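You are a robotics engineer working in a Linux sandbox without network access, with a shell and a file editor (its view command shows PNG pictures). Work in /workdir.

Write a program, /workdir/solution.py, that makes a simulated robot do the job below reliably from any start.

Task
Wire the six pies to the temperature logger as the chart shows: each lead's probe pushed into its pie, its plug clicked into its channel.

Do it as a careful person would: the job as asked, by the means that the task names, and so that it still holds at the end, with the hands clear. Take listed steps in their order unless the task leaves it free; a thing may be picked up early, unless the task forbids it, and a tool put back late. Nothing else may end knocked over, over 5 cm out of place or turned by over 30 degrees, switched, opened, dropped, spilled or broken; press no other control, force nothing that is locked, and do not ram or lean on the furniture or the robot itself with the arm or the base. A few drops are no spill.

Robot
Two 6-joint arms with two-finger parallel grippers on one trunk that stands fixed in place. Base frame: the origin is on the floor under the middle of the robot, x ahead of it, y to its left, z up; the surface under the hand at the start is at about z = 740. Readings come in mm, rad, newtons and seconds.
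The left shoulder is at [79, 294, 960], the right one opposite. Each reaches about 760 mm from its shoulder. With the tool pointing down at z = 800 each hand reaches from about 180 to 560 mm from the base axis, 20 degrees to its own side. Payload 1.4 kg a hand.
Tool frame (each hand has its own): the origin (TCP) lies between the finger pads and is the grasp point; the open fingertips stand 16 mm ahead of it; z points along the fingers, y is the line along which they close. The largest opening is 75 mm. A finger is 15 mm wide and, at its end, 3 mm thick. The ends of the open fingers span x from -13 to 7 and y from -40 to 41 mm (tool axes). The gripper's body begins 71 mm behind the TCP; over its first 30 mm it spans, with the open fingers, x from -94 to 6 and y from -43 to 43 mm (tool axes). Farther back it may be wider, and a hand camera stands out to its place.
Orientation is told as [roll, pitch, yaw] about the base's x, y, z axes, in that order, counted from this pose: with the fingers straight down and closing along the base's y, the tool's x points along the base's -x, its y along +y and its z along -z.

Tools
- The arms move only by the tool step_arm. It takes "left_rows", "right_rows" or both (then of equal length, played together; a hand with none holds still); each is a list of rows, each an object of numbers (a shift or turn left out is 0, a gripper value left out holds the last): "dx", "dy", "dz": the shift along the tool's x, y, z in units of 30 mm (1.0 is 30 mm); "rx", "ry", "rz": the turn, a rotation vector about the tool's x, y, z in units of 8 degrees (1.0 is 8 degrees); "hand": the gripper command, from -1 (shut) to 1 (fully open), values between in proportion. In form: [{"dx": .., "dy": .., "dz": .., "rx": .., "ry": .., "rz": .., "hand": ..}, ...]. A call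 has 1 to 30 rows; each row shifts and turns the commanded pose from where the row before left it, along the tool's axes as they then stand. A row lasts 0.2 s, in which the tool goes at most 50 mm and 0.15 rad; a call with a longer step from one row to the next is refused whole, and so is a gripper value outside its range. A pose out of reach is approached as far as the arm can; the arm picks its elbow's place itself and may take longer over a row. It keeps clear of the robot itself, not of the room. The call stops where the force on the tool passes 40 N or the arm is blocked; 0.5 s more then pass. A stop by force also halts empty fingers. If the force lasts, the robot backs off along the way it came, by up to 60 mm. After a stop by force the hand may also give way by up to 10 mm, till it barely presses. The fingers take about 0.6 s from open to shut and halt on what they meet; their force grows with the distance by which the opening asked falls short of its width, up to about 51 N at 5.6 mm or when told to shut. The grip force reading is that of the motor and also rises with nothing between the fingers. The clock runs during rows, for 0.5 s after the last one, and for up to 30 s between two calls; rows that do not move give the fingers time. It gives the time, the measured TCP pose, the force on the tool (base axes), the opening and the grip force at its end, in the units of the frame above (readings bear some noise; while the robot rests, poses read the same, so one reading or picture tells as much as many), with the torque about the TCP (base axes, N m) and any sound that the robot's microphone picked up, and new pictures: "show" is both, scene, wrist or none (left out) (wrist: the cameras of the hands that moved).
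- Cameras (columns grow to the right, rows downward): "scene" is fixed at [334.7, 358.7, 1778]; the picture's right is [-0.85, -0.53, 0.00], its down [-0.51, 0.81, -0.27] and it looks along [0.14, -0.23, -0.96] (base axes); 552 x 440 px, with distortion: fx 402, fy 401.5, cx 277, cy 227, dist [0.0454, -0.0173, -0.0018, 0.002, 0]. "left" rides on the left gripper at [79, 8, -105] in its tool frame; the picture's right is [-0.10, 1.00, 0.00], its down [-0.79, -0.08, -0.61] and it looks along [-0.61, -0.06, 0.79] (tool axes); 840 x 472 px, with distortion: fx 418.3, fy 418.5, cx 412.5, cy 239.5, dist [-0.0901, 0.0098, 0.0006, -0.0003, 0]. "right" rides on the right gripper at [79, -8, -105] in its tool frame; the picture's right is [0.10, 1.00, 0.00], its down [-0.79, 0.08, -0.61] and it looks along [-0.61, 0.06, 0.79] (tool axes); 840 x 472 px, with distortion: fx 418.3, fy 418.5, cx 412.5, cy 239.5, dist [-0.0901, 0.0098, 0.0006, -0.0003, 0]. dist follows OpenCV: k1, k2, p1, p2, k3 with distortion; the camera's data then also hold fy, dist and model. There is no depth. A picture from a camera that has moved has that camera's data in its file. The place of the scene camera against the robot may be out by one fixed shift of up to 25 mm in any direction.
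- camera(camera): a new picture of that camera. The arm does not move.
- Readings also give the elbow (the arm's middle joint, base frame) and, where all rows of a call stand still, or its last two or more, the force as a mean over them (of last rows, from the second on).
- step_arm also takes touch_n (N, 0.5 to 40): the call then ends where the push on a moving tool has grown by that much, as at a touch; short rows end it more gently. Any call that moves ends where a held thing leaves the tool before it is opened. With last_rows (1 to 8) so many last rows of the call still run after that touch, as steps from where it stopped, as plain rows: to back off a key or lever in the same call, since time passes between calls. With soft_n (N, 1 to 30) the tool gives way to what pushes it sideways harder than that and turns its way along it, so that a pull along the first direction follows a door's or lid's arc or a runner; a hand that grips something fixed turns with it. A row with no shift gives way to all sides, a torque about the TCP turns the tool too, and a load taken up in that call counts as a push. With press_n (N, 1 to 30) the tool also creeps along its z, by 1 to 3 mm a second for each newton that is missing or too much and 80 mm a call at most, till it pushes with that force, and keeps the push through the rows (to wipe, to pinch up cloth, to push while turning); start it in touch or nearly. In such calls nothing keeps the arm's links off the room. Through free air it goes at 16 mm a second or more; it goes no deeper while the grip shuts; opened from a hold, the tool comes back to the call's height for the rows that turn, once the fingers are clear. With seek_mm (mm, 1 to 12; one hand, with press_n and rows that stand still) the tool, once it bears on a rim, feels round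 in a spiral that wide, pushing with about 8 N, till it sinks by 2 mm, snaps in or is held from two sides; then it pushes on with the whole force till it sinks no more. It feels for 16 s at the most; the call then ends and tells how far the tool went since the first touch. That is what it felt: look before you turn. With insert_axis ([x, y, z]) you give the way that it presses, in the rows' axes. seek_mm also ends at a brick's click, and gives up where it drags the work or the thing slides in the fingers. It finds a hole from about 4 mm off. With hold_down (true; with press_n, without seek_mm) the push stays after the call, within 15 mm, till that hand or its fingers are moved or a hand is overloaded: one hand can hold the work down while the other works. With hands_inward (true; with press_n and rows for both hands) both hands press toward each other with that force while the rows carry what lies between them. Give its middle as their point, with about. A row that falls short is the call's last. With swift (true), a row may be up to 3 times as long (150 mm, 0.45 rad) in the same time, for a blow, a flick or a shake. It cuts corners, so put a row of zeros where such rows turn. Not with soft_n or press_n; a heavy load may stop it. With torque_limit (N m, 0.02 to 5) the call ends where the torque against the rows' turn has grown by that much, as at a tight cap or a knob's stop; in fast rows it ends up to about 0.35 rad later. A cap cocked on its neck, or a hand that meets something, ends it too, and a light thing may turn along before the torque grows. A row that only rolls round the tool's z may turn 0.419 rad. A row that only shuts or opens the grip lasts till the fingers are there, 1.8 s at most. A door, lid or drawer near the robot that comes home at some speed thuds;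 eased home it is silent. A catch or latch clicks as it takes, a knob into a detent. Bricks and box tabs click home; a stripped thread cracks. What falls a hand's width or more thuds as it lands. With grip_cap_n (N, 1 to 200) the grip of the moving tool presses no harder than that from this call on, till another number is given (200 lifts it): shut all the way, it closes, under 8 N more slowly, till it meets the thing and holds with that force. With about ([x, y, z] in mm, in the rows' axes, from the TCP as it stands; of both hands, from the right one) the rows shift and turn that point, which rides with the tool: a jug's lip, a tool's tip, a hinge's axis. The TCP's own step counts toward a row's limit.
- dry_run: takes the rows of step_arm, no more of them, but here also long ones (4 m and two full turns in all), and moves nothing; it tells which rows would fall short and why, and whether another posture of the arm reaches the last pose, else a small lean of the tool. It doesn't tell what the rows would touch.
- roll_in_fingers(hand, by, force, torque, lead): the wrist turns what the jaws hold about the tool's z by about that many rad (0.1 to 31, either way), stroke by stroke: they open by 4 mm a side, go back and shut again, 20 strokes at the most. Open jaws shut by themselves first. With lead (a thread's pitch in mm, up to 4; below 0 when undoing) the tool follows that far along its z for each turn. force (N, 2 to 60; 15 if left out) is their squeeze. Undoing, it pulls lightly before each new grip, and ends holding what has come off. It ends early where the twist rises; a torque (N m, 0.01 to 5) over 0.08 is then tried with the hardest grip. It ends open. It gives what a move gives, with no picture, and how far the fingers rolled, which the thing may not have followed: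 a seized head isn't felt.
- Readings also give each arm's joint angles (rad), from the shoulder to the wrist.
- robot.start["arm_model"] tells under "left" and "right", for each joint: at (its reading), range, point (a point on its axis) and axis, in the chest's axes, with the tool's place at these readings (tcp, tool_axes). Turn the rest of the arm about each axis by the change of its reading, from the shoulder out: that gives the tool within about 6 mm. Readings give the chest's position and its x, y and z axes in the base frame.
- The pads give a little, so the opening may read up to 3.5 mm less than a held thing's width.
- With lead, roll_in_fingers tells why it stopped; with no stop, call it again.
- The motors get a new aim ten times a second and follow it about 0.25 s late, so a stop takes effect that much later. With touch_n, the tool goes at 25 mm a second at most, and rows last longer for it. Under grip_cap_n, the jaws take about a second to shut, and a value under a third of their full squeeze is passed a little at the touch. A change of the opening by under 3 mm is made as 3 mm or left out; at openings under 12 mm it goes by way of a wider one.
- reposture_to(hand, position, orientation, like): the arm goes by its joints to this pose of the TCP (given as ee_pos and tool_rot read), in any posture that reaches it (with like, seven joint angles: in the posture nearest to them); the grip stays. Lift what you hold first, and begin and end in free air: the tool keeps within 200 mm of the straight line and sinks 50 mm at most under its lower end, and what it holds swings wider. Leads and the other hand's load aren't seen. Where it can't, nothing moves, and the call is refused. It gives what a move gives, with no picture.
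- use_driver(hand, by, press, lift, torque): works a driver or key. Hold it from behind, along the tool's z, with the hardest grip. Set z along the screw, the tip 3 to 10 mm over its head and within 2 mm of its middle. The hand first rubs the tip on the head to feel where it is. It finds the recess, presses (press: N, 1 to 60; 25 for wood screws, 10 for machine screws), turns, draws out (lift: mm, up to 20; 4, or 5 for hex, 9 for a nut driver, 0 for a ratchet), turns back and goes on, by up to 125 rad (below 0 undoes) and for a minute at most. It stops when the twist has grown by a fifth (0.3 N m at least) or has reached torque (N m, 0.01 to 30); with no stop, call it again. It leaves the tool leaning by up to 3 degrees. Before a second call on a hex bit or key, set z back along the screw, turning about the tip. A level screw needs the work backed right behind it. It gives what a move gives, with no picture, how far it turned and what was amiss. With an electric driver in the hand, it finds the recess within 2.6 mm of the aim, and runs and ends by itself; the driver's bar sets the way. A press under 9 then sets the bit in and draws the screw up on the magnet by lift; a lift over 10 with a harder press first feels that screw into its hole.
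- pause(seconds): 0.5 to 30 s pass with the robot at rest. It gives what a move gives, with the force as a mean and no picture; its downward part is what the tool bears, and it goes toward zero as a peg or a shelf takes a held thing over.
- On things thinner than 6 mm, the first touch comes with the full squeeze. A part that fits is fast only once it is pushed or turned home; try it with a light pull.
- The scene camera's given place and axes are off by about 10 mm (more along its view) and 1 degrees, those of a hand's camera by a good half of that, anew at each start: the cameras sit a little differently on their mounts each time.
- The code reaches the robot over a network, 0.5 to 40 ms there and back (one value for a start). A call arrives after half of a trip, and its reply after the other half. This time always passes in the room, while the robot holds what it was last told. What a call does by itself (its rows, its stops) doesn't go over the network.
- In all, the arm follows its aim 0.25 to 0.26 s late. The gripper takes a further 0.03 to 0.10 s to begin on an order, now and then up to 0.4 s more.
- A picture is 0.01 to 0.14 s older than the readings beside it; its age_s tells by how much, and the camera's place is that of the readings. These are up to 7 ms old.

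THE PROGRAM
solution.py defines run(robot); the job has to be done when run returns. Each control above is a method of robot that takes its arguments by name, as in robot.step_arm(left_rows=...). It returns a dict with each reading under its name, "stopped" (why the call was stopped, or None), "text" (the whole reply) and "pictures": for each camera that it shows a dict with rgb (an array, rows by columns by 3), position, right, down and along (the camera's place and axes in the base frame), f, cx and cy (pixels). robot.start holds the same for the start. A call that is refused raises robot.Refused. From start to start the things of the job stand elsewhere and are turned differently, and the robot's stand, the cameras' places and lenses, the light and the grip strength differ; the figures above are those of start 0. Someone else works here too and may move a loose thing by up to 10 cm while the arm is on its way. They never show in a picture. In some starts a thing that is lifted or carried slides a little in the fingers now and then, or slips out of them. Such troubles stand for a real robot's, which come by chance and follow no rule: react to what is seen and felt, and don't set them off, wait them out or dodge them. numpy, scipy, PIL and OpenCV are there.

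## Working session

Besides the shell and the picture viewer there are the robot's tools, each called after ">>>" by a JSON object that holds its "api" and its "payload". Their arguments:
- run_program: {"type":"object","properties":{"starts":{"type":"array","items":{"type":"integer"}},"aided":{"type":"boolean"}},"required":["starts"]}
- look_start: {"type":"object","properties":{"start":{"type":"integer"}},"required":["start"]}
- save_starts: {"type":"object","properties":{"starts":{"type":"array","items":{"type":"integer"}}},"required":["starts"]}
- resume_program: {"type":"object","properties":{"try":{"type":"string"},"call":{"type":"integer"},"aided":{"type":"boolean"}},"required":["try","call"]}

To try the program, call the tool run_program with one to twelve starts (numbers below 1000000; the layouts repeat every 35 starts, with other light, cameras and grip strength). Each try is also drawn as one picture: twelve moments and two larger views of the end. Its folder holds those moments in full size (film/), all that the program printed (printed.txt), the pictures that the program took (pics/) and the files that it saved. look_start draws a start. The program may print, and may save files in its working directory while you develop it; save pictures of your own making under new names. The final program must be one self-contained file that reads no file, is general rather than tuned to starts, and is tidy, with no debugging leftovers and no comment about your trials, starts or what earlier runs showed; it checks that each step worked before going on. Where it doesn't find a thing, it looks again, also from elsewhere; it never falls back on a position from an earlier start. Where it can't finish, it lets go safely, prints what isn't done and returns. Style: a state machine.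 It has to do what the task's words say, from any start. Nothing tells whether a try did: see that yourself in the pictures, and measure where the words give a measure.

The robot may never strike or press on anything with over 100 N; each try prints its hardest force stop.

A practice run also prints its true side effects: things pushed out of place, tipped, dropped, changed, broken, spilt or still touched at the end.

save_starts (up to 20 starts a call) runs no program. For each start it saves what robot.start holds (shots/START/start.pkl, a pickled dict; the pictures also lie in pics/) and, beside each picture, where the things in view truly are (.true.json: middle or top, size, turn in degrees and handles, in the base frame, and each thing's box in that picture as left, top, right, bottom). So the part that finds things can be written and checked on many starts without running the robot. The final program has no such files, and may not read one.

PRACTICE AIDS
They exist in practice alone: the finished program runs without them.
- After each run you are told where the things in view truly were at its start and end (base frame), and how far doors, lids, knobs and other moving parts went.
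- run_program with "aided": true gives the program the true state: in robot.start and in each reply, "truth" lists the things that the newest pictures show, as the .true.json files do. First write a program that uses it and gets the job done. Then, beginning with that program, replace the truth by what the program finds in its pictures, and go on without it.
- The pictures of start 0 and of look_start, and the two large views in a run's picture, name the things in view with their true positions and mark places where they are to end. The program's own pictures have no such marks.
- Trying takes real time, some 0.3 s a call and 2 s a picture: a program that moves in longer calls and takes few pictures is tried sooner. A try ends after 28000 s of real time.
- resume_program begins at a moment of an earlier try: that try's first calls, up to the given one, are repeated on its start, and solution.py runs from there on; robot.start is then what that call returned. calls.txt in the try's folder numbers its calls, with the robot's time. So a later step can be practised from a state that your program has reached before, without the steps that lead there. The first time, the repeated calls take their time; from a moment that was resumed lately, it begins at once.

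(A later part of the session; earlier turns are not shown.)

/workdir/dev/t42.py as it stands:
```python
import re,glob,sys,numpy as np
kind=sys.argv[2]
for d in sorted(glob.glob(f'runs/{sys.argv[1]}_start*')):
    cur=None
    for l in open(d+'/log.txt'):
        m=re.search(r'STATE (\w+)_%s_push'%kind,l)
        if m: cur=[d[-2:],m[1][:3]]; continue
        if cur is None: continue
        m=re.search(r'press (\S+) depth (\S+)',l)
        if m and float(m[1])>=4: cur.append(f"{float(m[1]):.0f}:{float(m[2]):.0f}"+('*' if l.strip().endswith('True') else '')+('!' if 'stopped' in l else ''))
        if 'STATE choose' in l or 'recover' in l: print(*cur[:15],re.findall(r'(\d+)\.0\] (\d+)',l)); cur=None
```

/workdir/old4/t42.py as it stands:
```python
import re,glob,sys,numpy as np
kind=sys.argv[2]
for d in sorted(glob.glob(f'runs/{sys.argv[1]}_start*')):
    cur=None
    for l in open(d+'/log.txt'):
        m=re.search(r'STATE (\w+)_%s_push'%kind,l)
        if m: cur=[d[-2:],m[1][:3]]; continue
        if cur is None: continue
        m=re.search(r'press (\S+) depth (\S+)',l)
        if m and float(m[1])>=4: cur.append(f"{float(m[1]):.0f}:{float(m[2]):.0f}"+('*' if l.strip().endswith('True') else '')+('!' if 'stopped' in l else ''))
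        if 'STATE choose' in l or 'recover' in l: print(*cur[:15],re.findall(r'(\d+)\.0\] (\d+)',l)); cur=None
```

```bash
cd /workdir; cat dev/p3_ends.py
```

```text
# ---------------------------------------------------------------- the leads' ends in pictures

# Logarithms of red/green and blue/green, less those of the table's wood.
TINTS = {"wood": (0, 0), "crust": (.3, -.35), "grey": (-.17, .36), "red": (.85, .3), "green": (-.9, -.13),
         "blue": (-.6, 1.0), "purple": (.4, 1.35)}
BODY_RADIUS = 5.9
BODY_LENGTH = {"plug": 27.6, "probe": 33.6}
GRIP_TO_FRONT = {kind: length - 3.2 for kind, length in BODY_LENGTH.items()}
PIN_LENGTH = {"plug": 14.0, "probe": 32.0}
PIN_RADIUS = {"plug": 1.75, "probe": 1.5}
AXIS_Z = TABLE_Z + BODY_RADIUS           # height of the axis of an end that lies on the table


def wood_colour(rgb):
    pixels = rgb[::4, ::4].reshape(-1, 3) + 1.0
    red, blue = np.log(pixels[:, [0, 2]] / pixels[:, [1]]).T
    wood = (red > .05) & (red < .5) & (blue < -.3) & (blue > -.8) & (pixels[:, 1] > 45)
    return np.median(pixels[wood], 0) if wood.sum() > 500 else None


def against_wood(image, wood):
    """Logarithms of a picture's colours less those of the wood nearby, so that shade drops out."""
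    ratio = np.log((image + 3) / np.float32(wood + 3))
    small = ratio[::4, ::4]
    weight = np.float32((norm(small[..., [0, 2]] - small[..., [1]]) < .17) & (small[..., 1] > -1.5))[..., None]
    sums = cv2.GaussianBlur(np.dstack([small * weight, weight]), (0, 0), 3.5)
    return ratio - cv2.resize(sums[..., :3] / (sums[..., 3:] + .01), image.shape[1::-1])


def ramp(x):
    return np.clip(x + .5, 0, 1)


def hand_parts(width):
    """Corners of the convex parts of a gripper in its tool frame: both fingers and the body."""
    finger = np.array([[6, 0, 16], [6, 3.5, 16], [-4, 0, 16], [-4, 3.5, 16], [6, 0, -75], [6, 31, -55],
                       [6, 31, -75], [-80, 0, -58], [-70, 34, -50], [-60, 34, -75]]) + [0, width / 2, 0]
    return [finger, finger * [1, -1, 1], box_corners((-94, -60, -100), (0, 60, -57))]


def in_tool_frame(view):
    """The view with its camera's pose given in the frame of the hand that carries it."""
    view = copy.copy(view)
    view.pos, view.R = view.mount
    return view


def own_hand(view):
    """The parts of the hand that carries the camera, in the frame in which the view's pose is given."""
    p, R = view.mount
    return [view.pos + (part - p) @ R @ view.R.T for part in hand_parts(view.width)]


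class End:
    """A probe or plug: the middle of its body's front face, and the direction in which its pin points."""

    def __init__(self, kind, front, axis):
        self.kind, self.front, self.axis = kind, front, axis

    def along(self, distance):
        return self.front + np.multiply.outer(distance, self.axis)

    @property
    def tip(self):
        return self.along(PIN_LENGTH[self.kind])

    @property
    def middle(self):
        return self.along(-BODY_LENGTH[self.kind] / 2)

    @property
    def grip(self):
        return self.along(-GRIP_TO_FRONT[self.kind])

    @property
    def raised(self):
        """How much higher its middle is than when it lies level, if it rests on the table with its rear up."""
        sine, half = -self.axis[..., 2], BODY_LENGTH[self.kind] / 2
        cosine = np.sqrt(1 - sine ** 2)
        on_tip = (half + PIN_LENGTH[self.kind]) * sine + PIN_RADIUS[self.kind] * cosine
        return np.maximum(half * sine + BODY_RADIUS * cosine, on_tip) - BODY_RADIUS

    def carried(self, p, R):
        """This end, given in the frame (p, R), in the base frame."""
        return End(self.kind, p + turn(R, self.front), turn(R, self.axis))

    def strip(self, view, along, across):
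        """Points beside the axis, as a camera sees it."""
        points = self.along(along)
        return points + np.asarray(across)[..., None] * unit(np.cross(points - view.pos, self.axis))


def outline_of(kind):
    """Rows of: along, across, radius by which it bulges along, outward along and across, weight."""
    length, pin, r = BODY_LENGTH[kind], PIN_LENGTH[kind], BODY_RADIUS
    half = [(s, r, 0, 0, 1, 1) for s in np.linspace(2.5 - length, -2, 9)]
    half += [(0, t, np.sqrt((r - .3) ** 2 - t * t), 1, .2, 1.5) for t in (2.8, 3.5, 4.2)]
    half += [(-length, t, -np.sqrt((r - .3) ** 2 - t * t), -1, .2, 2.5) for t in (4.3, 4.8)]
    half += [(-length - s, 3.7 - .105 * s, 0, 0, 1, 1) for s in (4.5, 6.5, 8.5)]
    half += [(s, PIN_RADIUS[kind], 0, 0, 1, .7) for s in np.linspace(5, pin - 5, 5)] + [(pin - .3, .3, 0, 1, 0, .5)]
    return np.vstack([half, np.array(half) * [1, -1, 1, 1, -1, 1]])


OUTLINES = {kind: outline_of(kind) for kind in BODY_LENGTH}


class Sight:
    """A view in which ends of one colour are sought, leaving out what lies behind the given convex parts.

    An end is sought among those that place(x) gives for stacks of parameters x, scaled to about a mm.
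    Of its outline, only what lies less than `back` behind the front face is used."""

    def __init__(self, view, colour, hidden=(), back=50.0):
        self.view, self.back = view, back
        self.image = cv2.GaussianBlur(view.rgb.astype(np.float32), (0, 0), .7)
        self.logs = np.log(self.image + 15) @ np.float32(2 * np.eye(3) - 1 / 3)     # tints count double
        ratio = against_wood(self.image, view.wood)
        tint, brightness = ratio[..., [0, 2]] - ratio[..., [1]], ratio.mean(-1)
        distance = {name: norm(tint - np.float32(centre)) for name, centre in TINTS.items()}

        def share(*names):
            nearest = lambda inside: np.min([d for name, d in distance.items() if (name in names) == inside], 0)
            return ramp((nearest(False) - nearest(True)) / .3)

        self.neutral, self.warm = share("grey", "wood", "crust"), share("wood", "crust")
        if colour == "white":
            self.own = share("grey") * ramp((brightness - .1) / .2)
        elif colour == "black":
            sheen = 2.6 * np.clip(tint[..., 1] - tint[..., 0], 0, .52) ** 2
            self.own = share("grey", "wood") * ramp((sheen - .72 - brightness) / .2)
        else:
            self.own = share(colour)
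        self.bare = self.warm * ramp((brightness + .65) / .25) * ramp((.4 - brightness) / .2)
        self.ratio = ratio  # dev
        self.shown = 1 - np.float32(silhouette(view, hidden))
        self.layers = np.dstack([self.logs, self.own])

    def table(self, kind):
        return OUTLINES[kind][OUTLINES[kind][:, 0] > -self.back]

    def outline(self, end):
        """Points of the outline of a stack of ends, their outward directions, and their weights where in view."""
        along, across, bulge, out_along, out_across, weight = self.table(end.kind).T[..., None]
        axis = end.axis[:, None]
        points = end.front[:, None] + along * axis
        sideways = np.cross(unit(points - self.view.pos), axis)
        sine = np.clip(norm(sideways), .35, 1)[..., None]
        points = points + (bulge * np.sqrt(1 - sine ** 2) * axis + across * sideways) / sine
        shown, seen = self.view.sample(points, self.shown)
        return points, (out_along * axis + out_across * sideways) / sine, weight[:, 0] * shown * seen

    def quality(self, end):
        """How well the picture shows the outlines of a stack of ends, from 0 to 1, and the share of them in view."""
        points, outward, weight = self.outline(end)
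        table = self.table(end.kind)
        inner, outer = (self.view.sample(points + sign * outward, self.layers)[0] for sign in (-1, 1))
        body, side = table[:, 0] < 0, np.int32(table[:, 1] > 0)
        votes = weight[:, None] * (body & (side == [[0], [1]])) + 1e-6
        paint = (votes @ inner / votes.sum(-1, keepdims=True))[:, side]
        unlike = lambda a, b: 1 - 1 / (1 + np.sum((a - b)[..., :3] ** 2, -1) / .12)
        edge = unlike(inner, outer)
        painted = np.maximum(unlike(outer, paint) - unlike(inner, paint), inner[..., 3] - outer[..., 3])
        value = np.where(table[:, 0] <= 0, (edge + painted) * (.3 + .2 * inner[..., 3]), edge)
        seen = weight.sum(1) / table[:, 5].sum()
        return np.sum(value * weight, 1) / table[:, 5].sum() / (.7 * seen + .3), seen

    def search(self, place, spans):
        """The best parameters on a grid of unit steps, and their quality."""
        trials = np.array(list(itertools.product(*[np.arange(-n, n + 1.0) for n in spans])))
        scores = self.quality(place(trials))[0] - .03 * np.sum((trials / np.maximum(spans, 1)) ** 2, 1)
        return trials[scores.argmax()], scores.max()

    def refine(self, place, x, spread):
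        """The end near place(x) whose outline lies on the picture's edges; spread is how far from 0 x may be."""
        for reach in (1.4, 1.0, .8):
            points, outward, weight = (part[0] for part in self.outline(place(x[None])))
            steps = np.linspace(-reach, reach, 15)
            profile = self.view.sample(points[:, None] + steps[:, None] * outward[:, None], self.image)[0]
            slope = norm(np.gradient(profile, steps, axis=1)) ** 4 + 1e-3
            edges = self.view.project(points + (slope @ steps / slope.sum(1))[:, None] * outward)
            normals = self.view.project(points + outward) - self.view.project(points)
            normals *= (np.sqrt(weight) * np.minimum(slope.max(1) ** .25 / 30, 1) / .15 / norm(normals) ** 2)[:, None]
            for _ in range(3):
                trials = x + .01 * np.eye(len(x) + 1, len(x), -1)
                r = np.sum((self.view.project(self.outline(place(trials))[0]) - edges) * normals, -1)
                J, trust = (r[1:] - r[0]) / .01, 1 / (1 + r[0] ** 2 / 4)
                prior = 1 / np.square(spread)
                x = x - np.linalg.solve(J * trust @ J.T + np.diag(prior), J * trust @ r[0] + prior * x)
        stack = place(x[None])
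        end = End(stack.kind, stack.front[0], stack.axis[0])
        end.quality, end.seen = (value[0] for value in self.quality(stack))
        return end

    def band(self, end, layer, first, last, across):
        """A layer's values in rows across the axis, from first to last along it; rows out of view are left out."""
        points = end.strip(self.view, np.arange(first, last)[:, None], [across])
        shown, seen = self.view.sample(points, self.shown)
        seen = (seen & (shown > .5)).all(1)
        return self.view.sample(points, layer)[0][seen if seen.mean() > .5 else seen & False]

    def needle(self, end, first, last):
        """How clearly a thin colourless line runs along the axis ahead of the body, from 0 to 1; NaN if hidden."""
        across = [-3.6, -1.2, -.6, 0, .6, 1.2, 3.6]
        band, neutral, warm = (self.band(end, layer, first, last, across) for layer in (self.logs, self.neutral, self.warm))
        band = band[(neutral.min(1) > .5) & (warm.max(1) > .5)]
        contrast = norm(band[:, 1:-1, None] - band[:, None, [0, -1]]).min(2).max(1)
        return ramp((np.median(contrast) - .26) / .24) if len(band) > 2 else np.nan

    def pointing(self, end):
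        """Above 0 if what is ahead of the body differs more from it in colour than what is behind it."""
        length = BODY_LENGTH[end.kind]
        bands = [self.band(end, self.logs, first, first + 7, [-1, 0, 1]) for first in (5, -length / 2 - 3, -length - 11)]
        if min(map(len, bands)) == 0:
            return np.nan
        ahead, body, behind = (np.median(band.max(1), 0) for band in bands)
        return np.tanh(norm(ahead - body) - norm(behind - body))


def level_end(kind, middle, yaw):
    """Placing of an end that lies level: along, across, and turned in steps of 4 degrees."""
    def place(x):
        axis = about_z(yaw + 4 * x[:, 2])[..., 0]
        return End(kind, middle + x[:, :2] @ about_z(yaw).T[:2] + axis * BODY_LENGTH[kind] / 2, axis)
    return place


def pitched_end(kind, middle, yaw, eye):
    """Placing as in level_end, but with the rear held up by 18 degrees and steps of 6, on the same line of sight."""
    def place(x):
        level = level_end(kind, middle, yaw)(x)
        axis = (about_z(heading(level.axis)) @ about_y(np.maximum(18 + 6 * x[:, 3], 0)))[..., 0]
        toward = eye - level.middle
        centre = level.middle + toward * (End(kind, level.front, axis).raised / toward[:, 2])[:, None]
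        return End(kind, centre + axis * BODY_LENGTH[kind] / 2, axis)
    return place


def likely_bodies(sight, middle, half, z):
    """Middles and directions of the blobs in a patch that have the size of an end's body."""
    grid = plane_grid(middle[0] - half[0], middle[0] + half[0], middle[1] - half[1], middle[1] + half[1], z, 1.5)
    own, seen = sight.view.sample(grid, sight.own * sight.shown)
    offsets = 1.5 * np.stack(np.mgrid[-13:14, -13:14], -1)
    yaws, responses = np.arange(0, 180, 12), []
    for yaw in yaws:
        along, across = np.moveaxis(offsets @ about_z(yaw)[:2, :2], -1, 0)
        strips = [(np.abs(along) < 17) & (np.abs(across - at) < width) for at, width in ((0, 5), (-10, 2), (10, 2))]
        inner, *sides = (cv2.filter2D(own * seen, -1, strip / strip.sum()) for strip in strips)
        responses.append(inner - .45 * np.sum(sides, 0))
    best = np.max(responses, 0)
    for _ in range(6):
        peak = np.unravel_index(best.argmax(), best.shape)
        if best[peak] < .4:
            return
        yaw = yaws[np.argmax([response[peak] for response in responses])]
        yield grid[peak], yaw
        best[np.all(np.abs((grid - grid[peak]) @ about_z(yaw)) < [34, 9, 1], -1)] = 0


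def end_at(sight, kinds, middle, yaw):
    """The end that best explains a blob, with its score and whether its kind and direction are sure; or None."""
    fits = []
    for kind, flip in itertools.product(kinds, (0, 180)):
        place = level_end(kind, middle, yaw + flip)
        end = sight.refine(place, sight.search(place, (9, 3, 3))[0], np.full(3, 9.0))
        signs = np.array([sight.needle(end, 5, 11), sight.pointing(end), sight.needle(end, 17, 30) - .5])
        end.score = end.quality + np.nan_to_num(signs) @ [.1, .25, .3 if kind == "probe" else -.3]
        end.told = np.isfinite(signs[1:1 + len(kinds)]).all()
        fits.append(end)
    end, second = sorted(fits, key=lambda end: -end.score)[:2]
    across = sight.band(end, sight.own, 3 - BODY_LENGTH[end.kind], -2, [-10, -4, -2, 0, 2, 4, 10])
    across = across.mean(0) if len(across) else np.zeros(7)
    end.filled = np.sort(across[1:6])[2] - .35 * across[[0, 6]].sum()
    end.lead = end.score - second.score
    end.sure = end.lead > (.08 if end.told else .25) and end.seen > .7 and end.quality > .45
    return end if end.score > .5 and end.quality > .33 and end.filled > .5 else None


def lying_ends(sight, kinds, middle, half, z=AXIS_Z):
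    """The ends that lie level in a patch, the clearest first."""
    ends = filter(None, (end_at(sight, kinds, *blob) for blob in likely_bodies(sight, middle, half, z)))
    ends = sorted(ends, key=lambda end: -end.score)
    return [end for k, end in enumerate(ends) if all(norm(end.middle - other.middle) > 11 for other in ends[:k])]


def near_held(held):
    """Placing near a held end, in the tool frame: along it, across it, toward a finger, swung and skewed."""
    sideways = np.array([0.0, 1, 0])
    across = unit(np.cross(sideways, held.axis))

    def place(x):
        axis = unit(about_y(2 * x[:, 3]) @ held.axis + .04 * x[:, 4:] * sideways)
        return End(held.kind, held.grip + x[:, :3] @ [held.axis, across, sideways] + GRIP_TO_FRONT[held.kind] * axis, axis)
    return place
```

```bash
cd /workdir; cat dev/p1_geom.py; cat dev/pic.py dev/ev.py
```

```text
import copy
import itertools

import cv2
import numpy as np
from scipy.optimize import least_squares
from scipy.spatial.transform import Rotation
import harness as H  # dev

# Lengths are in mm, in the base frame unless said otherwise.
TABLE_Z = 740.0
PIE_Z = 791.6                    # height of the pies' holes
SOCKET_Z = PIE_Z + 3.4           # height of the logger's top
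PIE_PITCH, SOCKET_PITCH = 82.0, 36.0
PIE_GRID = PIE_PITCH * np.array([[x, y, 0] for x in (.5, -.5) for y in (1, 0, -1)])   # A..F
SOCKET_ROW = SOCKET_PITCH * np.array([[0, 2.5 - i, 0] for i in range(6)])             # 1..6
FINGERTIP = np.array([6.0, 1.5, 15.5])   # corner seen by the hand's camera, y beyond half the opening
FULL_OPENING = 75.0
UP = np.array([0.0, 0.0, 1.0])
FINGERS_DOWN = np.diag([-1.0, 1.0, -1.0])


# ---------------------------------------------------------------- geometry

def unit(v):
    v = np.asarray(v, float)
    return v / np.maximum(np.linalg.norm(v, axis=-1, keepdims=True), 1e-9)


def norm(v):
    return np.linalg.norm(v, axis=-1)


def rot(w):
    """Rotation matrices of rotation vectors."""
    w = np.asarray(w, float)
    return Rotation.from_rotvec(w.reshape(-1, 3)).as_matrix().reshape(w.shape + (3,))


def rotvec(R):
    return Rotation.from_matrix(R.reshape(-1, 3, 3)).as_rotvec().reshape(R.shape[:-1])


def turn(R, v):
    return (R @ np.asarray(v, float)[..., None])[..., 0]


def inverse(R):
    return np.swapaxes(R, -1, -2)


def orthonormal(columns):
    u, _, v = np.linalg.svd(np.array(columns, float).T)
    return u @ v


def about_z(degrees):
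    return rot(np.multiply.outer(np.radians(degrees), UP))


def about_y(degrees):
    return rot(np.multiply.outer(np.radians(degrees), [0, 1, 0]))


def leaning(yaw, tilt):
    """Tool axes with the fingers leaning from straight down toward the compass direction yaw."""
    return about_z(yaw) @ about_y(-np.asarray(tilt)) @ FINGERS_DOWN


def heading(v):
    return np.degrees(np.arctan2(v[..., 1], v[..., 0]))


def angle_between(a, b):
    return np.degrees(np.arccos(np.clip(np.sum(unit(a) * unit(b), -1), -1, 1)))


def placed(points, pose, z):
    """Points of a thing that stands at pose = (x, y, yaw) at height z."""
    return points @ about_z(pose[2]).T + [pose[0], pose[1], z]


def plane_grid(x0, x1, y0, y1, z, step):
    x, y = np.meshgrid(np.arange(x0, x1, step), np.arange(y0, y1, step), indexing="ij")
    return np.stack([x, y, np.full(x.shape, float(z))], -1)


# ---------------------------------------------------------------- arm model

class Kinematics:
    """The nominal arm; every method works on stacks of postures."""

    def __init__(self, model, chest):
        self.used = [i for i, axis in enumerate(model["axis"]) if np.any(axis)]
        self.at = np.array(model["at"])[self.used]
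        self.low, self.high = np.array(model["range"])[self.used].T
        self.points = np.array(model["point"])[self.used] + chest
        self.axes = unit(np.array(model["axis"])[self.used])
        self.tcp = np.array(model["tcp"]) + chest
        self.tool = orthonormal(model["tool_axes"])

    def forward(self, q):
        """TCP, tool axes, and a point on and the direction of each joint's axis."""
        q = np.asarray(q, float)
        turns = rot((q - self.at)[..., None] * self.axes)
        R = np.broadcast_to(np.eye(3), q.shape[:-1] + (3, 3))
        t = np.zeros(q.shape[:-1] + (3,))
        points, axes = [], []
        for k in range(6):
            points.append(R @ self.points[k] + t)
            axes.append(R @ self.axes[k])
            R = R @ turns[..., k, :, :]
            t = points[-1] - R @ self.points[k]
        return R @ self.tcp + t, R @ self.tool, np.stack(points, -2), np.stack(axes, -2)

    def solve(self, p, R, start=None):
        """Joint angles for poses, and their distance (rad) from the limits: below 0 if out of reach."""
        shape = np.broadcast_shapes(np.shape(p)[:-1], np.shape(R)[:-2])
        q = np.broadcast_to(self.at if start is None else start, shape + (6,)).copy()
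        weight = np.array([1, 1, 1, 200, 200, 200.0])
        for _ in range(30):
            now_p, now_R, points, axes = self.forward(q)
            error = np.concatenate([p - now_p, rotvec(R @ inverse(now_R))], -1) * weight
            if norm(error).max() < .03:
                break
            Jt = np.concatenate([np.cross(axes, now_p[..., None, :] - points), axes], -1) * weight
            step = np.linalg.solve(Jt @ inverse(Jt) + 30 * np.eye(6), Jt @ error[..., None])[..., 0]
            step /= np.maximum(1, np.abs(step).max(-1, keepdims=True) / .4)
            q = np.clip(q + step, self.low, self.high)
        room = np.minimum(q - self.low, self.high - q)
        room[..., 2] = np.minimum(room[..., 2], .5 * (q[..., 2] - .3))     # a stretched elbow is a limit too
        return q, np.where(norm(error) < 1, room.min(-1), -.01 * norm(error))


class Posture:
    """What the error model needs to know of joint angles q, last moved in the given directions."""

    MIDDLE = np.array([.5, .5, 1.3, 1.1, 1.57, 0])

    def __init__(self, kin, q, direction):
        p, R, self.points, self.axes = kin.forward(q)
        P, A = self.points, self.axes
        masses = [(1.0, (P[..., 1, :] + P[..., 2, :]) / 2), (.9, (P[..., 2, :] + P[..., 3, :]) / 2),
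                  (.4, P[..., 4, :]), (.4, P[..., 5, :]), (.7, p + R @ [-40, 0, -90])]
        torque = np.zeros(np.shape(q))
        for link, (mass, centre) in enumerate(masses):
            moment = np.cross(centre[..., None, :] - P, -9.81e-3 * mass * UP)
            torque += np.sum(moment * A, -1) * (np.arange(6) <= link + 1)
        d = q - self.MIDDLE
        self.terms = np.stack([np.ones_like(d), d, np.sin(2 * d), np.cos(2 * d), torque,
                               np.tanh(torque / .1), direction + 0 * d], -2)
        along = np.stack([np.broadcast_to([1.0, 0, 0], p.shape), A[..., 0, :], unit(P[..., 2, :] - P[..., 1, :]),
                          A[..., 4, :], A[..., 3, :], A[..., 4, :]], -2)
        self.across = np.stack([along, np.cross(A, along)], -3)


class Errors:
    """How the true arm and its camera differ from their readings; a vector with a prior.

    It holds the camera's mount, a shift of the arm's base, each joint's angle error as a sum
    of the terms of Posture, and the skew of each joint's axis. Angles are in degrees."""

    MEAN = np.concatenate([np.zeros(9), np.zeros(24), [0, 0, .3, .3, 0, 0], [0, .05, 0, .1, .05, .05],
                           [-.11, -.04, 0, -.03, -.08, -.02], np.zeros(12)])
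    SPREAD = np.concatenate([[7, 7, 9, .9, .9, .9, 1.5, 1.5, 1.5], [2] * 6, [.9] * 6, [.3] * 12,
                             [.01, .2, .3, .6, .5, .3], [.01, .1, .1, .2, .25, .4], [.04] * 6, [.4] * 12])

    def __init__(self, values):
        self.values = values

    @property
    def strain(self):
        """How unlikely such errors are: the sum of their squares, each in units of its spread."""
        return np.sum(((self.values - self.MEAN) / self.SPREAD) ** 2)

    def correct(self, posture, p, R):
        """True pose of something on the hand that is read at (p, R)."""
        x = self.values
        angle = np.sum(posture.terms * x[9:51].reshape(7, 6), -2)
        skew = np.sum(posture.across * x[51:].reshape(2, 6, 1), -3)
        turns = rot(np.radians(posture.axes * angle[..., None] + skew))
        for k in range(5, -1, -1):
            pivot = posture.points[..., k, :]
            p, R = pivot + turn(turns[..., k, :, :], p - pivot), turns[..., k, :, :] @ R
        return p + x[6:9], R

    def mounted(self, p, R):
        """Pose of the camera that is said to be at (p, R), as it really sits on its mount."""
        return p + R @ self.values[:3], R @ rot(np.radians(self.values[3:6]))


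# ---------------------------------------------------------------- pictures

class View:
    """A picture with its camera's lens and pose (pos, and R with the columns right, down, along)."""

    def __init__(self, picture):
        self.rgb = picture["rgb"]
        self.focal = np.array([picture["f"], picture.get("fy", picture["f"])])
        self.centre = np.array([picture["cx"], picture["cy"]])
        self.dist = np.array(picture.get("dist", np.zeros(5)), float)
        self.pos = np.array(picture["position"], float)
        self.R = orthonormal([picture["right"], picture["down"], picture["along"]])

    def pixels(self, local):
        z = np.maximum(local[..., 2], 1e-3)
        x, y = local[..., 0] / z, local[..., 1] / z
        r2 = np.minimum(x * x + y * y, 2.5)
        k1, k2, p1, p2, k3 = self.dist
        gain = 1 + r2 * (k1 + r2 * (k2 + r2 * k3))
        return np.stack([x * gain + 2 * p1 * x * y + p2 * (r2 + 2 * x * x),
                         y * gain + p1 * (r2 + 2 * y * y) + 2 * p2 * x * y], -1) * self.focal + self.centre

    def project(self, points):
        return self.pixels((np.asarray(points, float) - self.pos) @ self.R)

    def inside(self, uv, border=1):
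        size = np.array(self.rgb.shape[1::-1])
        return np.all((uv >= border) & (uv <= size - 1 - border), -1)

    def rays(self, uv):
        K = np.array([[self.focal[0], 0, self.centre[0]], [0, self.focal[1], self.centre[1]], [0, 0, 1]])
        xy = cv2.undistortPoints(np.array(uv, float).reshape(-1, 1, 2), K, self.dist).reshape(-1, 2)
        return unit(np.c_[xy, np.ones(len(xy))] @ self.R.T).reshape(np.shape(uv)[:-1] + (3,))

    def on_plane(self, uv, z):
        rays = self.rays(uv)
        return self.pos + rays * ((z - self.pos[2]) / rays[..., 2])[..., None]

    def sample(self, points, image=None):
        """The picture's values at a 2-D array of points, and which of them are in view."""
        uv = self.project(points).astype(np.float32)
        image = self.rgb if image is None else image
        return cv2.remap(image, uv[..., 0], uv[..., 1], cv2.INTER_LINEAR), self.inside(uv)


def silhouette(view, parts):
    """Where a picture shows convex parts, given by their corners."""
    mask = np.zeros(view.rgb.shape[:2], np.uint8)
    for corners in parts:
        if np.min((corners - view.pos) @ view.R[:, 2]) > 5:
            cv2.fillConvexPoly(mask, cv2.convexHull(np.int32(np.round(view.project(corners)))), 1)
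    return mask


def box_corners(low, high):
    return np.array(list(itertools.product(*zip(low, high))), float)


def box_distance(points, low, high):
    """Distance of points from a box; below 0 inside it."""
    outside = np.maximum(low - points, points - high)
    return norm(np.maximum(outside, 0)) + np.minimum(outside.max(-1), 0)


def ring_kernel(inner, outer):
    n = int(outer) + 1
    radius = np.hypot(*np.mgrid[-n:n + 1, -n:n + 1])
    return ((radius >= inner) & (radius <= outer)).astype(np.uint8)


def find_holes(view, kind, middle, half):
    """Pixels of the round holes of pies (grey on crust) or sockets (dark on white) in a patch."""
    step = .7
    z = PIE_Z if kind == "pie" else SOCKET_Z
    grid = plane_grid(middle[0] - half[0], middle[0] + half[0], middle[1] - half[1], middle[1] + half[1], z, step)
    image, seen = view.sample(grid)
    red, green, blue = cv2.split(cv2.GaussianBlur(image.astype(np.float32) + 3, (0, 0), .6 / step))
    warmth = (red - blue) / (red + blue)
    if kind == "pie":
        level, fits, kernel = red - blue, seen & (warmth > .2), ring_kernel(4.8 / step, 8 / step)
    else:
        level, fits, kernel = green, seen & (warmth < .22) & (green > 45), ring_kernel(5.3 / step, 6.3 / step)
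    around = cv2.erode(level * fits, kernel)
    score = (around - level) / np.maximum(cv2.dilate(level, kernel), 5) * (around > 8)
    n = int(4.5 / step)
    offsets = np.stack(np.mgrid[-n:n + 1, -n:n + 1], -1)
    holes = []
    for i, j in np.argwhere((score == cv2.dilate(score, np.ones((11, 11)))) & (score > .2)):
        if n <= i < score.shape[0] - n and n <= j < score.shape[1] - n:
            depth = (around[i, j] - level[i - n:i + n + 1, j - n:j + n + 1]) / (around[i, j] - level[i, j])
            weight = np.clip(depth - .25, 0, .5) * (norm(offsets) <= n)
            if 2 * step * np.sqrt(np.sum(weight > .25) / np.pi) > 2.9:
                holes.append(grid[i, j] + np.r_[step * np.tensordot(weight, offsets) / weight.sum(), 0])
    return view.project(np.reshape(holes, (-1, 3)))


def match_pattern(model, found, reach, warp, tolerance):
    """Pairs {model index: found index} under the best shift (up to reach) and turn or scale (up to warp)."""
    model, found = model[:, 0] + 1j * model[:, 1], found[:, 0] + 1j * found[:, 1]
    best, pairs = 0, {}
    for i, j in itertools.combinations(range(len(model)), 2):
        factor = (found[:, None] - found[None]) / (model[i] - model[j])
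        for a, b in np.argwhere(np.abs(factor - 1) < warp):
            moved = (model - model[i]) * factor[a, b] + found[a]
            shift = abs(moved.mean() - model.mean())
            gaps = np.abs(moved[:, None] - found[None])
            near = gaps.min(1) < tolerance
            score = near.sum() - gaps.min(1)[near].sum() / tolerance / 3 - .4 * shift / reach
            if shift < reach and score > best:
                best, pairs = score, {k: gaps[k].argmin() for k in np.flatnonzero(near)}
    return pairs


def find_fingertip(rgb, guess):
    """Pixel of the tip of a dark finger that points up the picture near guess, or None."""
    x0, y0 = int(guess[0]) - 50, int(guess[1]) - 55
    patch = cv2.GaussianBlur(rgb[y0:y0 + 135, x0:x0 + 100].astype(np.float32), (0, 0), .7).max(-1)
    patch = cv2.resize(patch, None, fx=4, fy=4, interpolation=cv2.INTER_CUBIC)
    dark, light = np.percentile(patch[-120:], 12), np.median(patch[:240])
    mask = cv2.morphologyEx((patch < .55 * dark + .45 * light).astype(np.uint8), cv2.MORPH_OPEN, np.ones((7, 7)))
    count, labels, stats, _ = cv2.connectedComponentsWithStats(mask)
    rooted = [i for i in range(1, count) if stats[i, 1] + stats[i, 3] == mask.shape[0]]
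    if not rooted or light < 1.8 * dark:
        return None
    mask = labels == max(rooted, key=lambda i: stats[i, 4])
    top = np.argmax(mask.sum(1) >= 12)
    if not 8 <= top < len(mask) - 140:
        return None
    labels = cv2.connectedComponents(np.uint8(mask[top:top + 141]))[1]
    wedge = labels == labels[0].max()
    widths = wedge[::20].sum(1) / 4          # they grow steadily on a finger, but not on a lead or its end
    if not (8 < widths[2] < 21 and 14 < widths[5] < 40 and np.diff(widths).min() > .4):
        return None
    column = np.nonzero(wedge[8:20])[1].mean()
    return np.array([x0, y0]) + (np.array([column, top]) + .5) / 4 - .5
# python3 dev/pic.py cols scale run:n run:n ...   (nearest view at or after call n)
import sys; sys.path.insert(0,'dev')
from ev import *
cols,sc=int(sys.argv[1]),float(sys.argv[2]); ims=[]; V={}
for a in sys.argv[3:]:
    run,ns=a.split(':'); run=run.replace('_','_start')
    V.setdefault(run,views(run))
    for n in ns.split(','):
        v=next(v for v in V[run] if v.n>=int(n)); im=cv2.resize(H.draw(load(v),[],None,None,1),None,fx=sc,fy=sc,interpolation=cv2.INTER_AREA)
        cv2.putText(im,f'{run[9:]} {v.n} {v.tag}',(3,13),0,.45,(0,255,255),1); ims.append(im)
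while len(ims)%cols: ims.append(ims[0]*0)
cv2.imwrite('tmp/m.png',np.vstack([np.hstack(ims[i:i+cols]) for i in range(0,len(ims),cols)]))
import sys,time,pickle,glob,json; sys.path.insert(0,'dev')
from core import *
import harness as H
np.set_printoptions(precision=1,suppress=True,linewidth=200)
def views(run):
    out=[]; fh=open(f'runs/{run}/views.pkl','rb')
    files={f:np.array(json.load(open(f))['position']) for f in glob.glob(f'runs/{run}/pics/*t.json')}
    used=set()
    while 1:
        try: v=pickle.load(fh)
        except EOFError: break
        c=[f for f in sorted(files) if f.endswith(v.arm+'.json') and f not in used and norm(files[f]-v.read_pose[0])<.2]
        if not c: continue
        used.add(c[0]); v.file=c[0][:-4]+'png'; out.append(v)
    return out
def load(v): v.rgb=cv2.imread(v.file)[...,::-1].copy(); return v
def truths(vs):
    T={}
    for v in vs:
        for t in v.truth or []:
            if t['name'].endswith(('plug','probe')):
                c,k=t['name'].split(); ax=-about_z(t['yaw']+90)[:,0]
                if ax[0]>0: ax=-ax
                T.setdefault((c,k),End(k,np.array(t['centre'])+ax*(11 if k=='plug' else 6),ax))
    return T
class FakeRig(Rig):
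    def __init__(s,v): s.tin,s.logger=v.tin,v.logger
def one(run):
    vs=views(run); T=truths(vs); rows=[]
    for v in vs:
        if v.tag not in('over','close','hover') and not(run.startswith('012') and v.n in(65,67,69,71)and v.tin is not None and v.width>20): continue
        load(v); furn=[placed(box_corners(lo,hi),pose,0) for pose,lo,hi in FakeRig(v).boxes()[:3]]
        for c in COL[v.arm]:
            if (c,'plug') not in T or (c,'probe') not in T: continue
            s=Sight(v,c,furn+own_hand(v)); mid=(T[c,'plug'].middle+T[c,'probe'].middle)/2
            es=lying_ends(s,('plug','probe'),(380,mid[1]),(210,220))
            for k in('plug','probe'):
                t=T[c,k]; pts=t.along(np.linspace(-45,PIN_LENGTH[k]+8,9))[None]+np.array([[[0,14,0]],[[0,-14,0]]])
                sh,se=v.sample(pts,s.shown); vis=(sh*se).mean()
                near=[e for e in es if norm(e.middle-t.middle)<27 and all(norm(e.middle-t.middle)<=norm(e.middle-T[c,j].middle)+14 for j in('plug','probe'))]
                e=min(near,key=lambda e:(e.kind!=k,-e.score)) if near else None
                if e is not None: e.used=True
                st='miss' if e is None else 'ok' if e.kind==k and e.axis@t.axis>.9 else 'flip' if e.kind==k else 'kind'
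                rows.append((run,v.n,v.tag,c,k,st,vis,e,v))
            for e in es:
                if not hasattr(e,'used'): rows.append((run,v.n,v.tag,c,e.kind,'false',1,e,v))
    return rows
COL={'left':('green','blue','red'),'right':('black','white')}
if __name__=='__main__':
    from multiprocessing import Pool
    if len(sys.argv)>1: COL={'left':(),'right':('black','white')}
    rows=sum(Pool(2).map(one,[r.split('/')[-1] for r in sorted(glob.glob('runs/013*'))+['runs/012_start0']]),[])
    from collections import Counter
    for c in('green','blue','red','black','white'):
        r=[x for x in rows if x[3]==c and x[6]>.95]
        if r: print(c,dict(Counter((x[5],bool(x[7] and x[7].sure)) for x in r)),'ok score pct',np.percentile([x[7].score for x in r if x[5]=='ok'],[0,5,50]).round(2).tolist(),'q',np.percentile([x[7].quality for x in r if x[5]=='ok'],[0,5,50]).round(2).tolist())
    bad=[x for x in rows if x[5]!='ok' and (x[6]>.95 and x[5]=='miss' or x[7] and x[7].sure)]
    ims=[]
    for x in bad[:36]:
        e=x[7] or truths(views(x[0]))[x[3],x[4]]
        im=H.draw(x[8],[e],None,55,2); cv2.putText(im,f'{x[0][-1]}.{x[1]} {x[3]} {x[4]} {x[5]}',(2,14),0,.5,(255,255,255),1)
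        if x[7]: cv2.putText(im,f's{e.score:.2f} q{e.quality:.2f} f{e.filled:.2f} l{e.lead:.2f}',(2,212),0,.42,(255,255,255),1)
        ims.append(im)
    print(len(bad))
    while len(ims)%6: ims.append(ims[0]*0)
    if ims: cv2.imwrite('tmp/m.png',np.vstack([np.hstack(ims[i:i+6]) for i in range(0,len(ims),6)]))
```

```bash
cd /workdir; grep -n "blue_plug" runs/032_start127/log.txt | head -30; awk '/STATE blue_plug_hover/{f=1} f' runs/032_start127/log.txt | cut -c1-220 | head -90
```

```text
810:[949 851] STATE blue_plug_seek cpu39
816:[959 860] STATE blue_plug_approach cpu41 [248.0, 158.0, 749.0] 75
819:[962 862] STATE blue_plug_pick cpu41
829:[971 869] STATE blue_plug_swing cpu41
846:[987 888] STATE blue_plug_hover cpu42
852:[995 894] STATE blue_plug_enter cpu42
864:[1009 904] STATE blue_plug_push cpu42
891:[1062 940] STATE blue_plug_recover cpu42 [423.0, -134.0, 809.0] 2
894:[1068 945] STATE blue_plug_release cpu43
897:[1074 952] STATE blue_plug_inspect cpu43
902:[1081 961] STATE blue_plug_finish cpu43
[987 888] STATE blue_plug_hover cpu42
[987 888] stance [-60.1   0. ] merit 0.88
[990 891] holes 10 {}
[992 892] match logger [1.5 0.  0. ] 0.27 here 0.27
[992 892] stance [-60.1   0. ] merit 0.88
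[995 894] holes 10 {10: [-2.4, 3.2]}
[995 894] STATE blue_plug_enter cpu42
[996 896] nudge left asked 21.9 left [ 2.1  1.  -1.6] F [0.7 0.5 0.7]
[997 896] in hand [ 2.2 -0.4  7.9] swing 36.5 skew -0.2 farther -0.8 q0.68 gain-0.01 seen0.71 w10.2 needle nan
[997 896] as before [-0.  -0.4  0.3]
[997 896] holes 10 {10: [-1.7, 2.1]}
[1001 900] in hand [ 1.7 -0.4  7.7] swing 37.7 skew 0.2 farther 0.7 q0.72 gain-0.00 seen0.73 w10.2 needle nan
[1001 900] as before [ 0.1 -0.2 -0.4]
[1001 900] holes 10 {}
[1001 900] touch 0 miss -5.0 0.0 seen False depth 6.2 by reading [-0.4 -0.6  6.2] [ 0.6 -1.3  2.4]
[1003 901] sink 11.5 [-0.9  1.9  9.2]
[1005 902] caught 3.9 [3.5 1.8 2.5] [-4.1  0.6  1.9]
[1007 903] caught 6.6 [-1.6 -2.7  2.7] [3.6 0.4 2.5]
[1009 904] STATE blue_plug_push cpu42
[1011 906] press 12 depth 14.7 [-0.2  1.4 -3.7] [ 0.2 -0.9 12. ] None False
[1013 907] press 16 depth 18.6 [-1.7  2.2 -7.6] [-1.8  2.6 17.1] None False
[1015 908] press 20 depth 21.2 [ -2.4   3.  -10.3] [-1.6  1.2 21.1] None False
[1017 909] press 24 depth 25.7 [ -4.2   4.2 -14.9] [-0.8  1.1 25.2] None False
[1019 910] press 28 depth 30.5 [ -5.    5.4 -19.7] [-2.7  2.9 29.7] None False
[1021 912] press 32 depth 32.4 [ -5.8   5.1 -21.7] [-1.8  3.  35.6] None False
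[1023 912] RESYNC left stopped in row 3 (left hand): the force on the tool passed its limit at 40 N (the readings are from after the stop); the commanded pose is now the measured one [ 120.5 -153.6  177.4] ['t: 912.5', '
[1023 912] press 36 depth 16.1 [-0.2 -1.8 -4.2] [-4.1  6.3  0.3] stopped in row 3 (left hand): the force on the tool passed its limit at 40 N (the readings are from after the stop); the commanded pose is now the measured
[1025 914] press 4 depth 16.3 [ 1.4 -0.8 -5.5] [ 0.4 -1.1  6.3] None False
[1030 918] press 12 depth 19.2 [-1.4  1.7 -4. ] [-3.   2.5 14.5] None False
[1032 920] press 16 depth 20.7 [-2.2  2.7 -5.6] [-2.7  1.2 20.5] None False
[1034 921] press 20 depth 25.6 [ -4.3   4.6 -10.5] [-2.8  2.8 24.2] None False
[1036 922] press 24 depth 30.5 [ -5.3   6.  -15.5] [-2.7  1.7 30.5] None False
[1038 923] press 28 depth 32.3 [ -6.1   6.1 -16.8] [-1.2  0.8 36.2] None False
[1040 924] RESYNC left stopped in row 2 (left hand): the force on the tool passed its limit at 45 N (the readings are from after the stop); the commanded pose is now the measured one [ 101.7 -131.3  166.8] ['t: 923.9', '
[1040 924] press 32 depth 16.4 [-1.1 -0.7  0. ] [-4.1  4.8  0.1] stopped in row 2 (left hand): the force on the tool passed its limit at 45 N (the readings are from after the stop); the commanded pose is now the measured
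[1042 925] press 4 depth 16.6 [-0.6 -0.2 -1.4] [-2.9  2.4  8. ] None False
[1047 929] press 12 depth 19.1 [-0.8  1.8 -3.4] [-3.1  3.3 15.4] None False
[1049 930] press 16 depth 21.2 [-1.8  3.  -5.6] [-2.   1.5 21.5] None False
[1051 932] press 20 depth 24.4 [-3.4  5.  -8.8] [-2.2  2.  25.3] None False
[1053 933] press 24 depth 30.8 [ -4.8   6.6 -15.1] [-3.2  2.4 28. ] None False
[1055 934] press 28 depth 32.3 [ -5.5   7.1 -16.6] [-3.5  3.  36. ] None False
[1057 935] RESYNC left stopped in row 3 (left hand): the force on the tool passed its limit at 42 N (the readings are from after the stop); the commanded pose is now the measured one [  96.6 -126.6  165.5] ['t: 935.1', '
[1057 935] press 32 depth 16.9 [-1.3 -0.3  0. ] [-4.8  5.9 -0.3] stopped in row 3 (left hand): the force on the tool passed its limit at 42 N (the readings are from after the stop); the commanded pose is now the measured
[1059 936] press 4 depth 16.9 [-0.4  0.1 -1.1] [-0.5  0.2  8.7] None False
[1062 940] TROUBLE the blue plug does not snap in
[1062 940] STATE blue_plug_recover cpu42 [423.0, -134.0, 809.0] 2
[1066 942] nudge left asked 12.0 left [ 1.3 -0.7 10.8] F [-4.1  4.3 -1.8]
[1067 944] nudge left asked 23.8 left [ 2.2 -2.4 22.7] F [-2.5  0.5 -4.4]
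[1068 945] STATE blue_plug_release cpu43
[1070 948] RESYNC left None [ -2.9   4.3 -22. ] ['t: 947.7', 'stops so far: 5, the hardest at 45 N']
[1074 952] STATE choose cpu43 [418.0, -132.0, 810.0] 2
[1074 952] STATE blue_plug_inspect cpu43
[1076 955] in step left [-0.2 -0.1  0.9]
[1078 957] match tin [-1.5 -1.5  0. ] 0.71 here 0.71
[1080 959] match logger [-2.9  3.1 -3. ] 0.44 here 0.37
[1081 961] empty set()
[1081 961] STATE blue_plug_finish cpu43
```

```bash
cd /workdir; python3 dev/pic.py 2 1 032_127:990,997,1001,1062,1074,1080; ls runs/032_start127/film; python3 dev/t42.py 032 plug | cut -c1-200 | awk '{print}' | head -90
```

```text
00_0s.png
01_35s.png
02_71s.png
03_110s.png
04_156s.png
05_222s.png
06_346s.png
07_479s.png
08_623s.png
09_728s.png
10_851s.png
11_962s.png
11 bla 12:10 16:14 20:18 24:26 28:21*! 4:12* [('809', '1')]
11 whi 12:13 16:19* 20:23* 8:16* 4:14* [('807', '1')]
11 pur 12:12 16:18* 20:23* 8:16* 4:14* []
11 gre 12:13 16:19* 20:22* 8:17* 4:16* [('807', '0')]
11 red 12:14 16:17 20:23* 24:28* 10:22* 4:20* [('807', '0')]
11 blu 12:18 16:23* 20:24* 8:21* 4:20* [('807', '0')]
19 bla 12:13 16:20* 20:22* 8:17* 4:16* [('807', '0')]
19 whi 12:32 16:33 20:34 24:37 28:41 32:44 36:46 18:36 4:31 12:30 16:32 20:33 24:36 [('805', '89')]
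24 bla 12:12 16:13 20:18* 24:23* 10:17* 4:16* [('807', '1')]
24 whi 12:13 16:15 20:19* 24:25* 10:18* 4:16* [('807', '1')]
24 pur 12:11 16:16* 20:18* 8:15* 4:14* [('807', '1')]
25 bla 12:12 16:14 20:18 24:25* 24:29* 12:20* 4:18* [('807', '1')]
25 whi 12:14 16:19* 20:22* 8:17* 4:16* [('807', '1')]
25 pur 12:10 16:16* 20:18* 8:14* 4:13* []
25 gre 12:9 16:10 20:12 24:20 28:24* 28:25* 14:17* 4:14* [('807', '0')]
25 red 12:11 16:13 20:19* 24:23* 10:17* 4:15* [('807', '1')]
25 blu 12:10 16:12 20:18* 24:21* 10:16* 4:14* [('807', '1')]
27 bla 12:18* 16:18* 4:17* [('807', '1')]
27 whi 12:11 16:13 20:19* 24:24* 10:17* 4:15* [('807', '0')]
27 pur 12:12 16:15 20:19* 24:24* 10:17* 4:15* [('807', '1')]
27 gre 12:11 16:16* 20:18* 8:14* 4:14* [('807', '0')]
27 red 12:12 16:17* 20:21* 8:15* 4:15* [('807', '0')]
27 blu 12:15 16:19 20:21 24:26 28:30 32:32 36:16! 4:16 12:19 16:21 20:26 24:30 28:32 [('809', '2')]
28 bla 12:12 16:15 20:20* 24:26* 10:17* 4:15* [('807', '2')]
28 whi 12:14 16:20* 20:22* 8:18* 4:17* [('807', '2')]
28 pur 12:10 16:12 20:19* 24:24* 10:16* 4:14* []
28 gre 12:10 16:16* 20:20* 8:15* 4:14* [('807', '1')]
28 red 12:10 16:12 20:18* 24:24* 10:16* 4:14* [('807', '0')]
28 blu 12:13 16:18* 20:19* 8:16* 4:15* [('807', '1')]
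30 bla 12:11 16:12 20:18* 24:23* 10:16* 4:14* [('807', '1')]
30 whi 12:12 16:16 20:19* 24:25* 10:17* 4:16* [('807', '1')]
30 pur 12:10 16:12 20:17* 24:23* 10:15* 4:14* []
30 gre 12:11 16:16* 20:18* 8:15* 4:14* [('807', '0')]
30 red 12:10 16:12 20:18* 24:21* 10:17* 4:15* [('807', '1')]
30 blu 12:13 16:17* 20:19* 8:17* 4:16* [('807', '1')]
33 bla 12:12 16:14 20:20* 24:23* 10:18* 4:16* [('807', '0')]
33 whi 12:15* 16:17* 4:15* [('807', '1')]
33 pur 12:12 16:13 20:19* 24:25* 10:17* 4:16* []
33 gre 12:12 16:18* 20:22* 8:16* 4:14* [('807', '1')]
33 red 12:14* 16:17* 4:13* [('807', '1')]
34 bla 12:12 16:14 20:20* 24:27* 10:18* 4:16* [('807', '1')]
34 whi 12:12 16:18* 20:18* 8:17* 4:16* [('807', '2')]
34 pur 12:11 16:12 20:13 24:21* 24:24* 12:16* 4:15* []
34 gre 12:11 16:16* 20:20* 8:15* 4:14* [('807', '1')]
34 red 12:10 16:12 20:15 24:22* 24:25* 12:17* 4:14* [('807', '1')]
34 blu 12:10 16:16* 20:17* 8:14* 4:13* [('807', '0')]
36 bla 12:10 16:16* 20:18* 8:14* 4:14* [('808', '1')]
36 whi 12:14 16:17* 20:19* 8:16* 4:15* [('807', '1')]
36 pur 12:15* 16:16* 4:13* []
37 bla 12:6 16:8 20:14* 24:19* 10:10* 4:9* [('807', '2')]
37 whi 12:9 16:11 20:17* 24:22* 10:15* 4:13* [('807', '0')]
37 pur 12:10 16:12 20:16* 24:22* 10:15* 4:13* []
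37 gre 12:12 16:15 20:22* 24:29* 10:19* 4:16* [('807', '1')]
37 red 12:17* 16:19* 4:15* [('807', '1')]
38 bla 12:17 16:23* 20:25* 8:20* 4:18* [('807', '0')]
38 whi 12:14 16:20* 20:24* 8:19* 4:18* [('807', '1')]
38 pur 12:14 16:18* 20:20* 8:17* 4:16* [('833', '90')]
38 gre 12:13 16:18* 20:22* 8:17* 4:16* [('807', '1')]
38 red 12:12 16:14 20:20* 24:23* 10:17* 4:16* [('807', '1')]
38 blu 12:18 16:23* 20:27* 8:21* 4:20* [('807', '1')]
```

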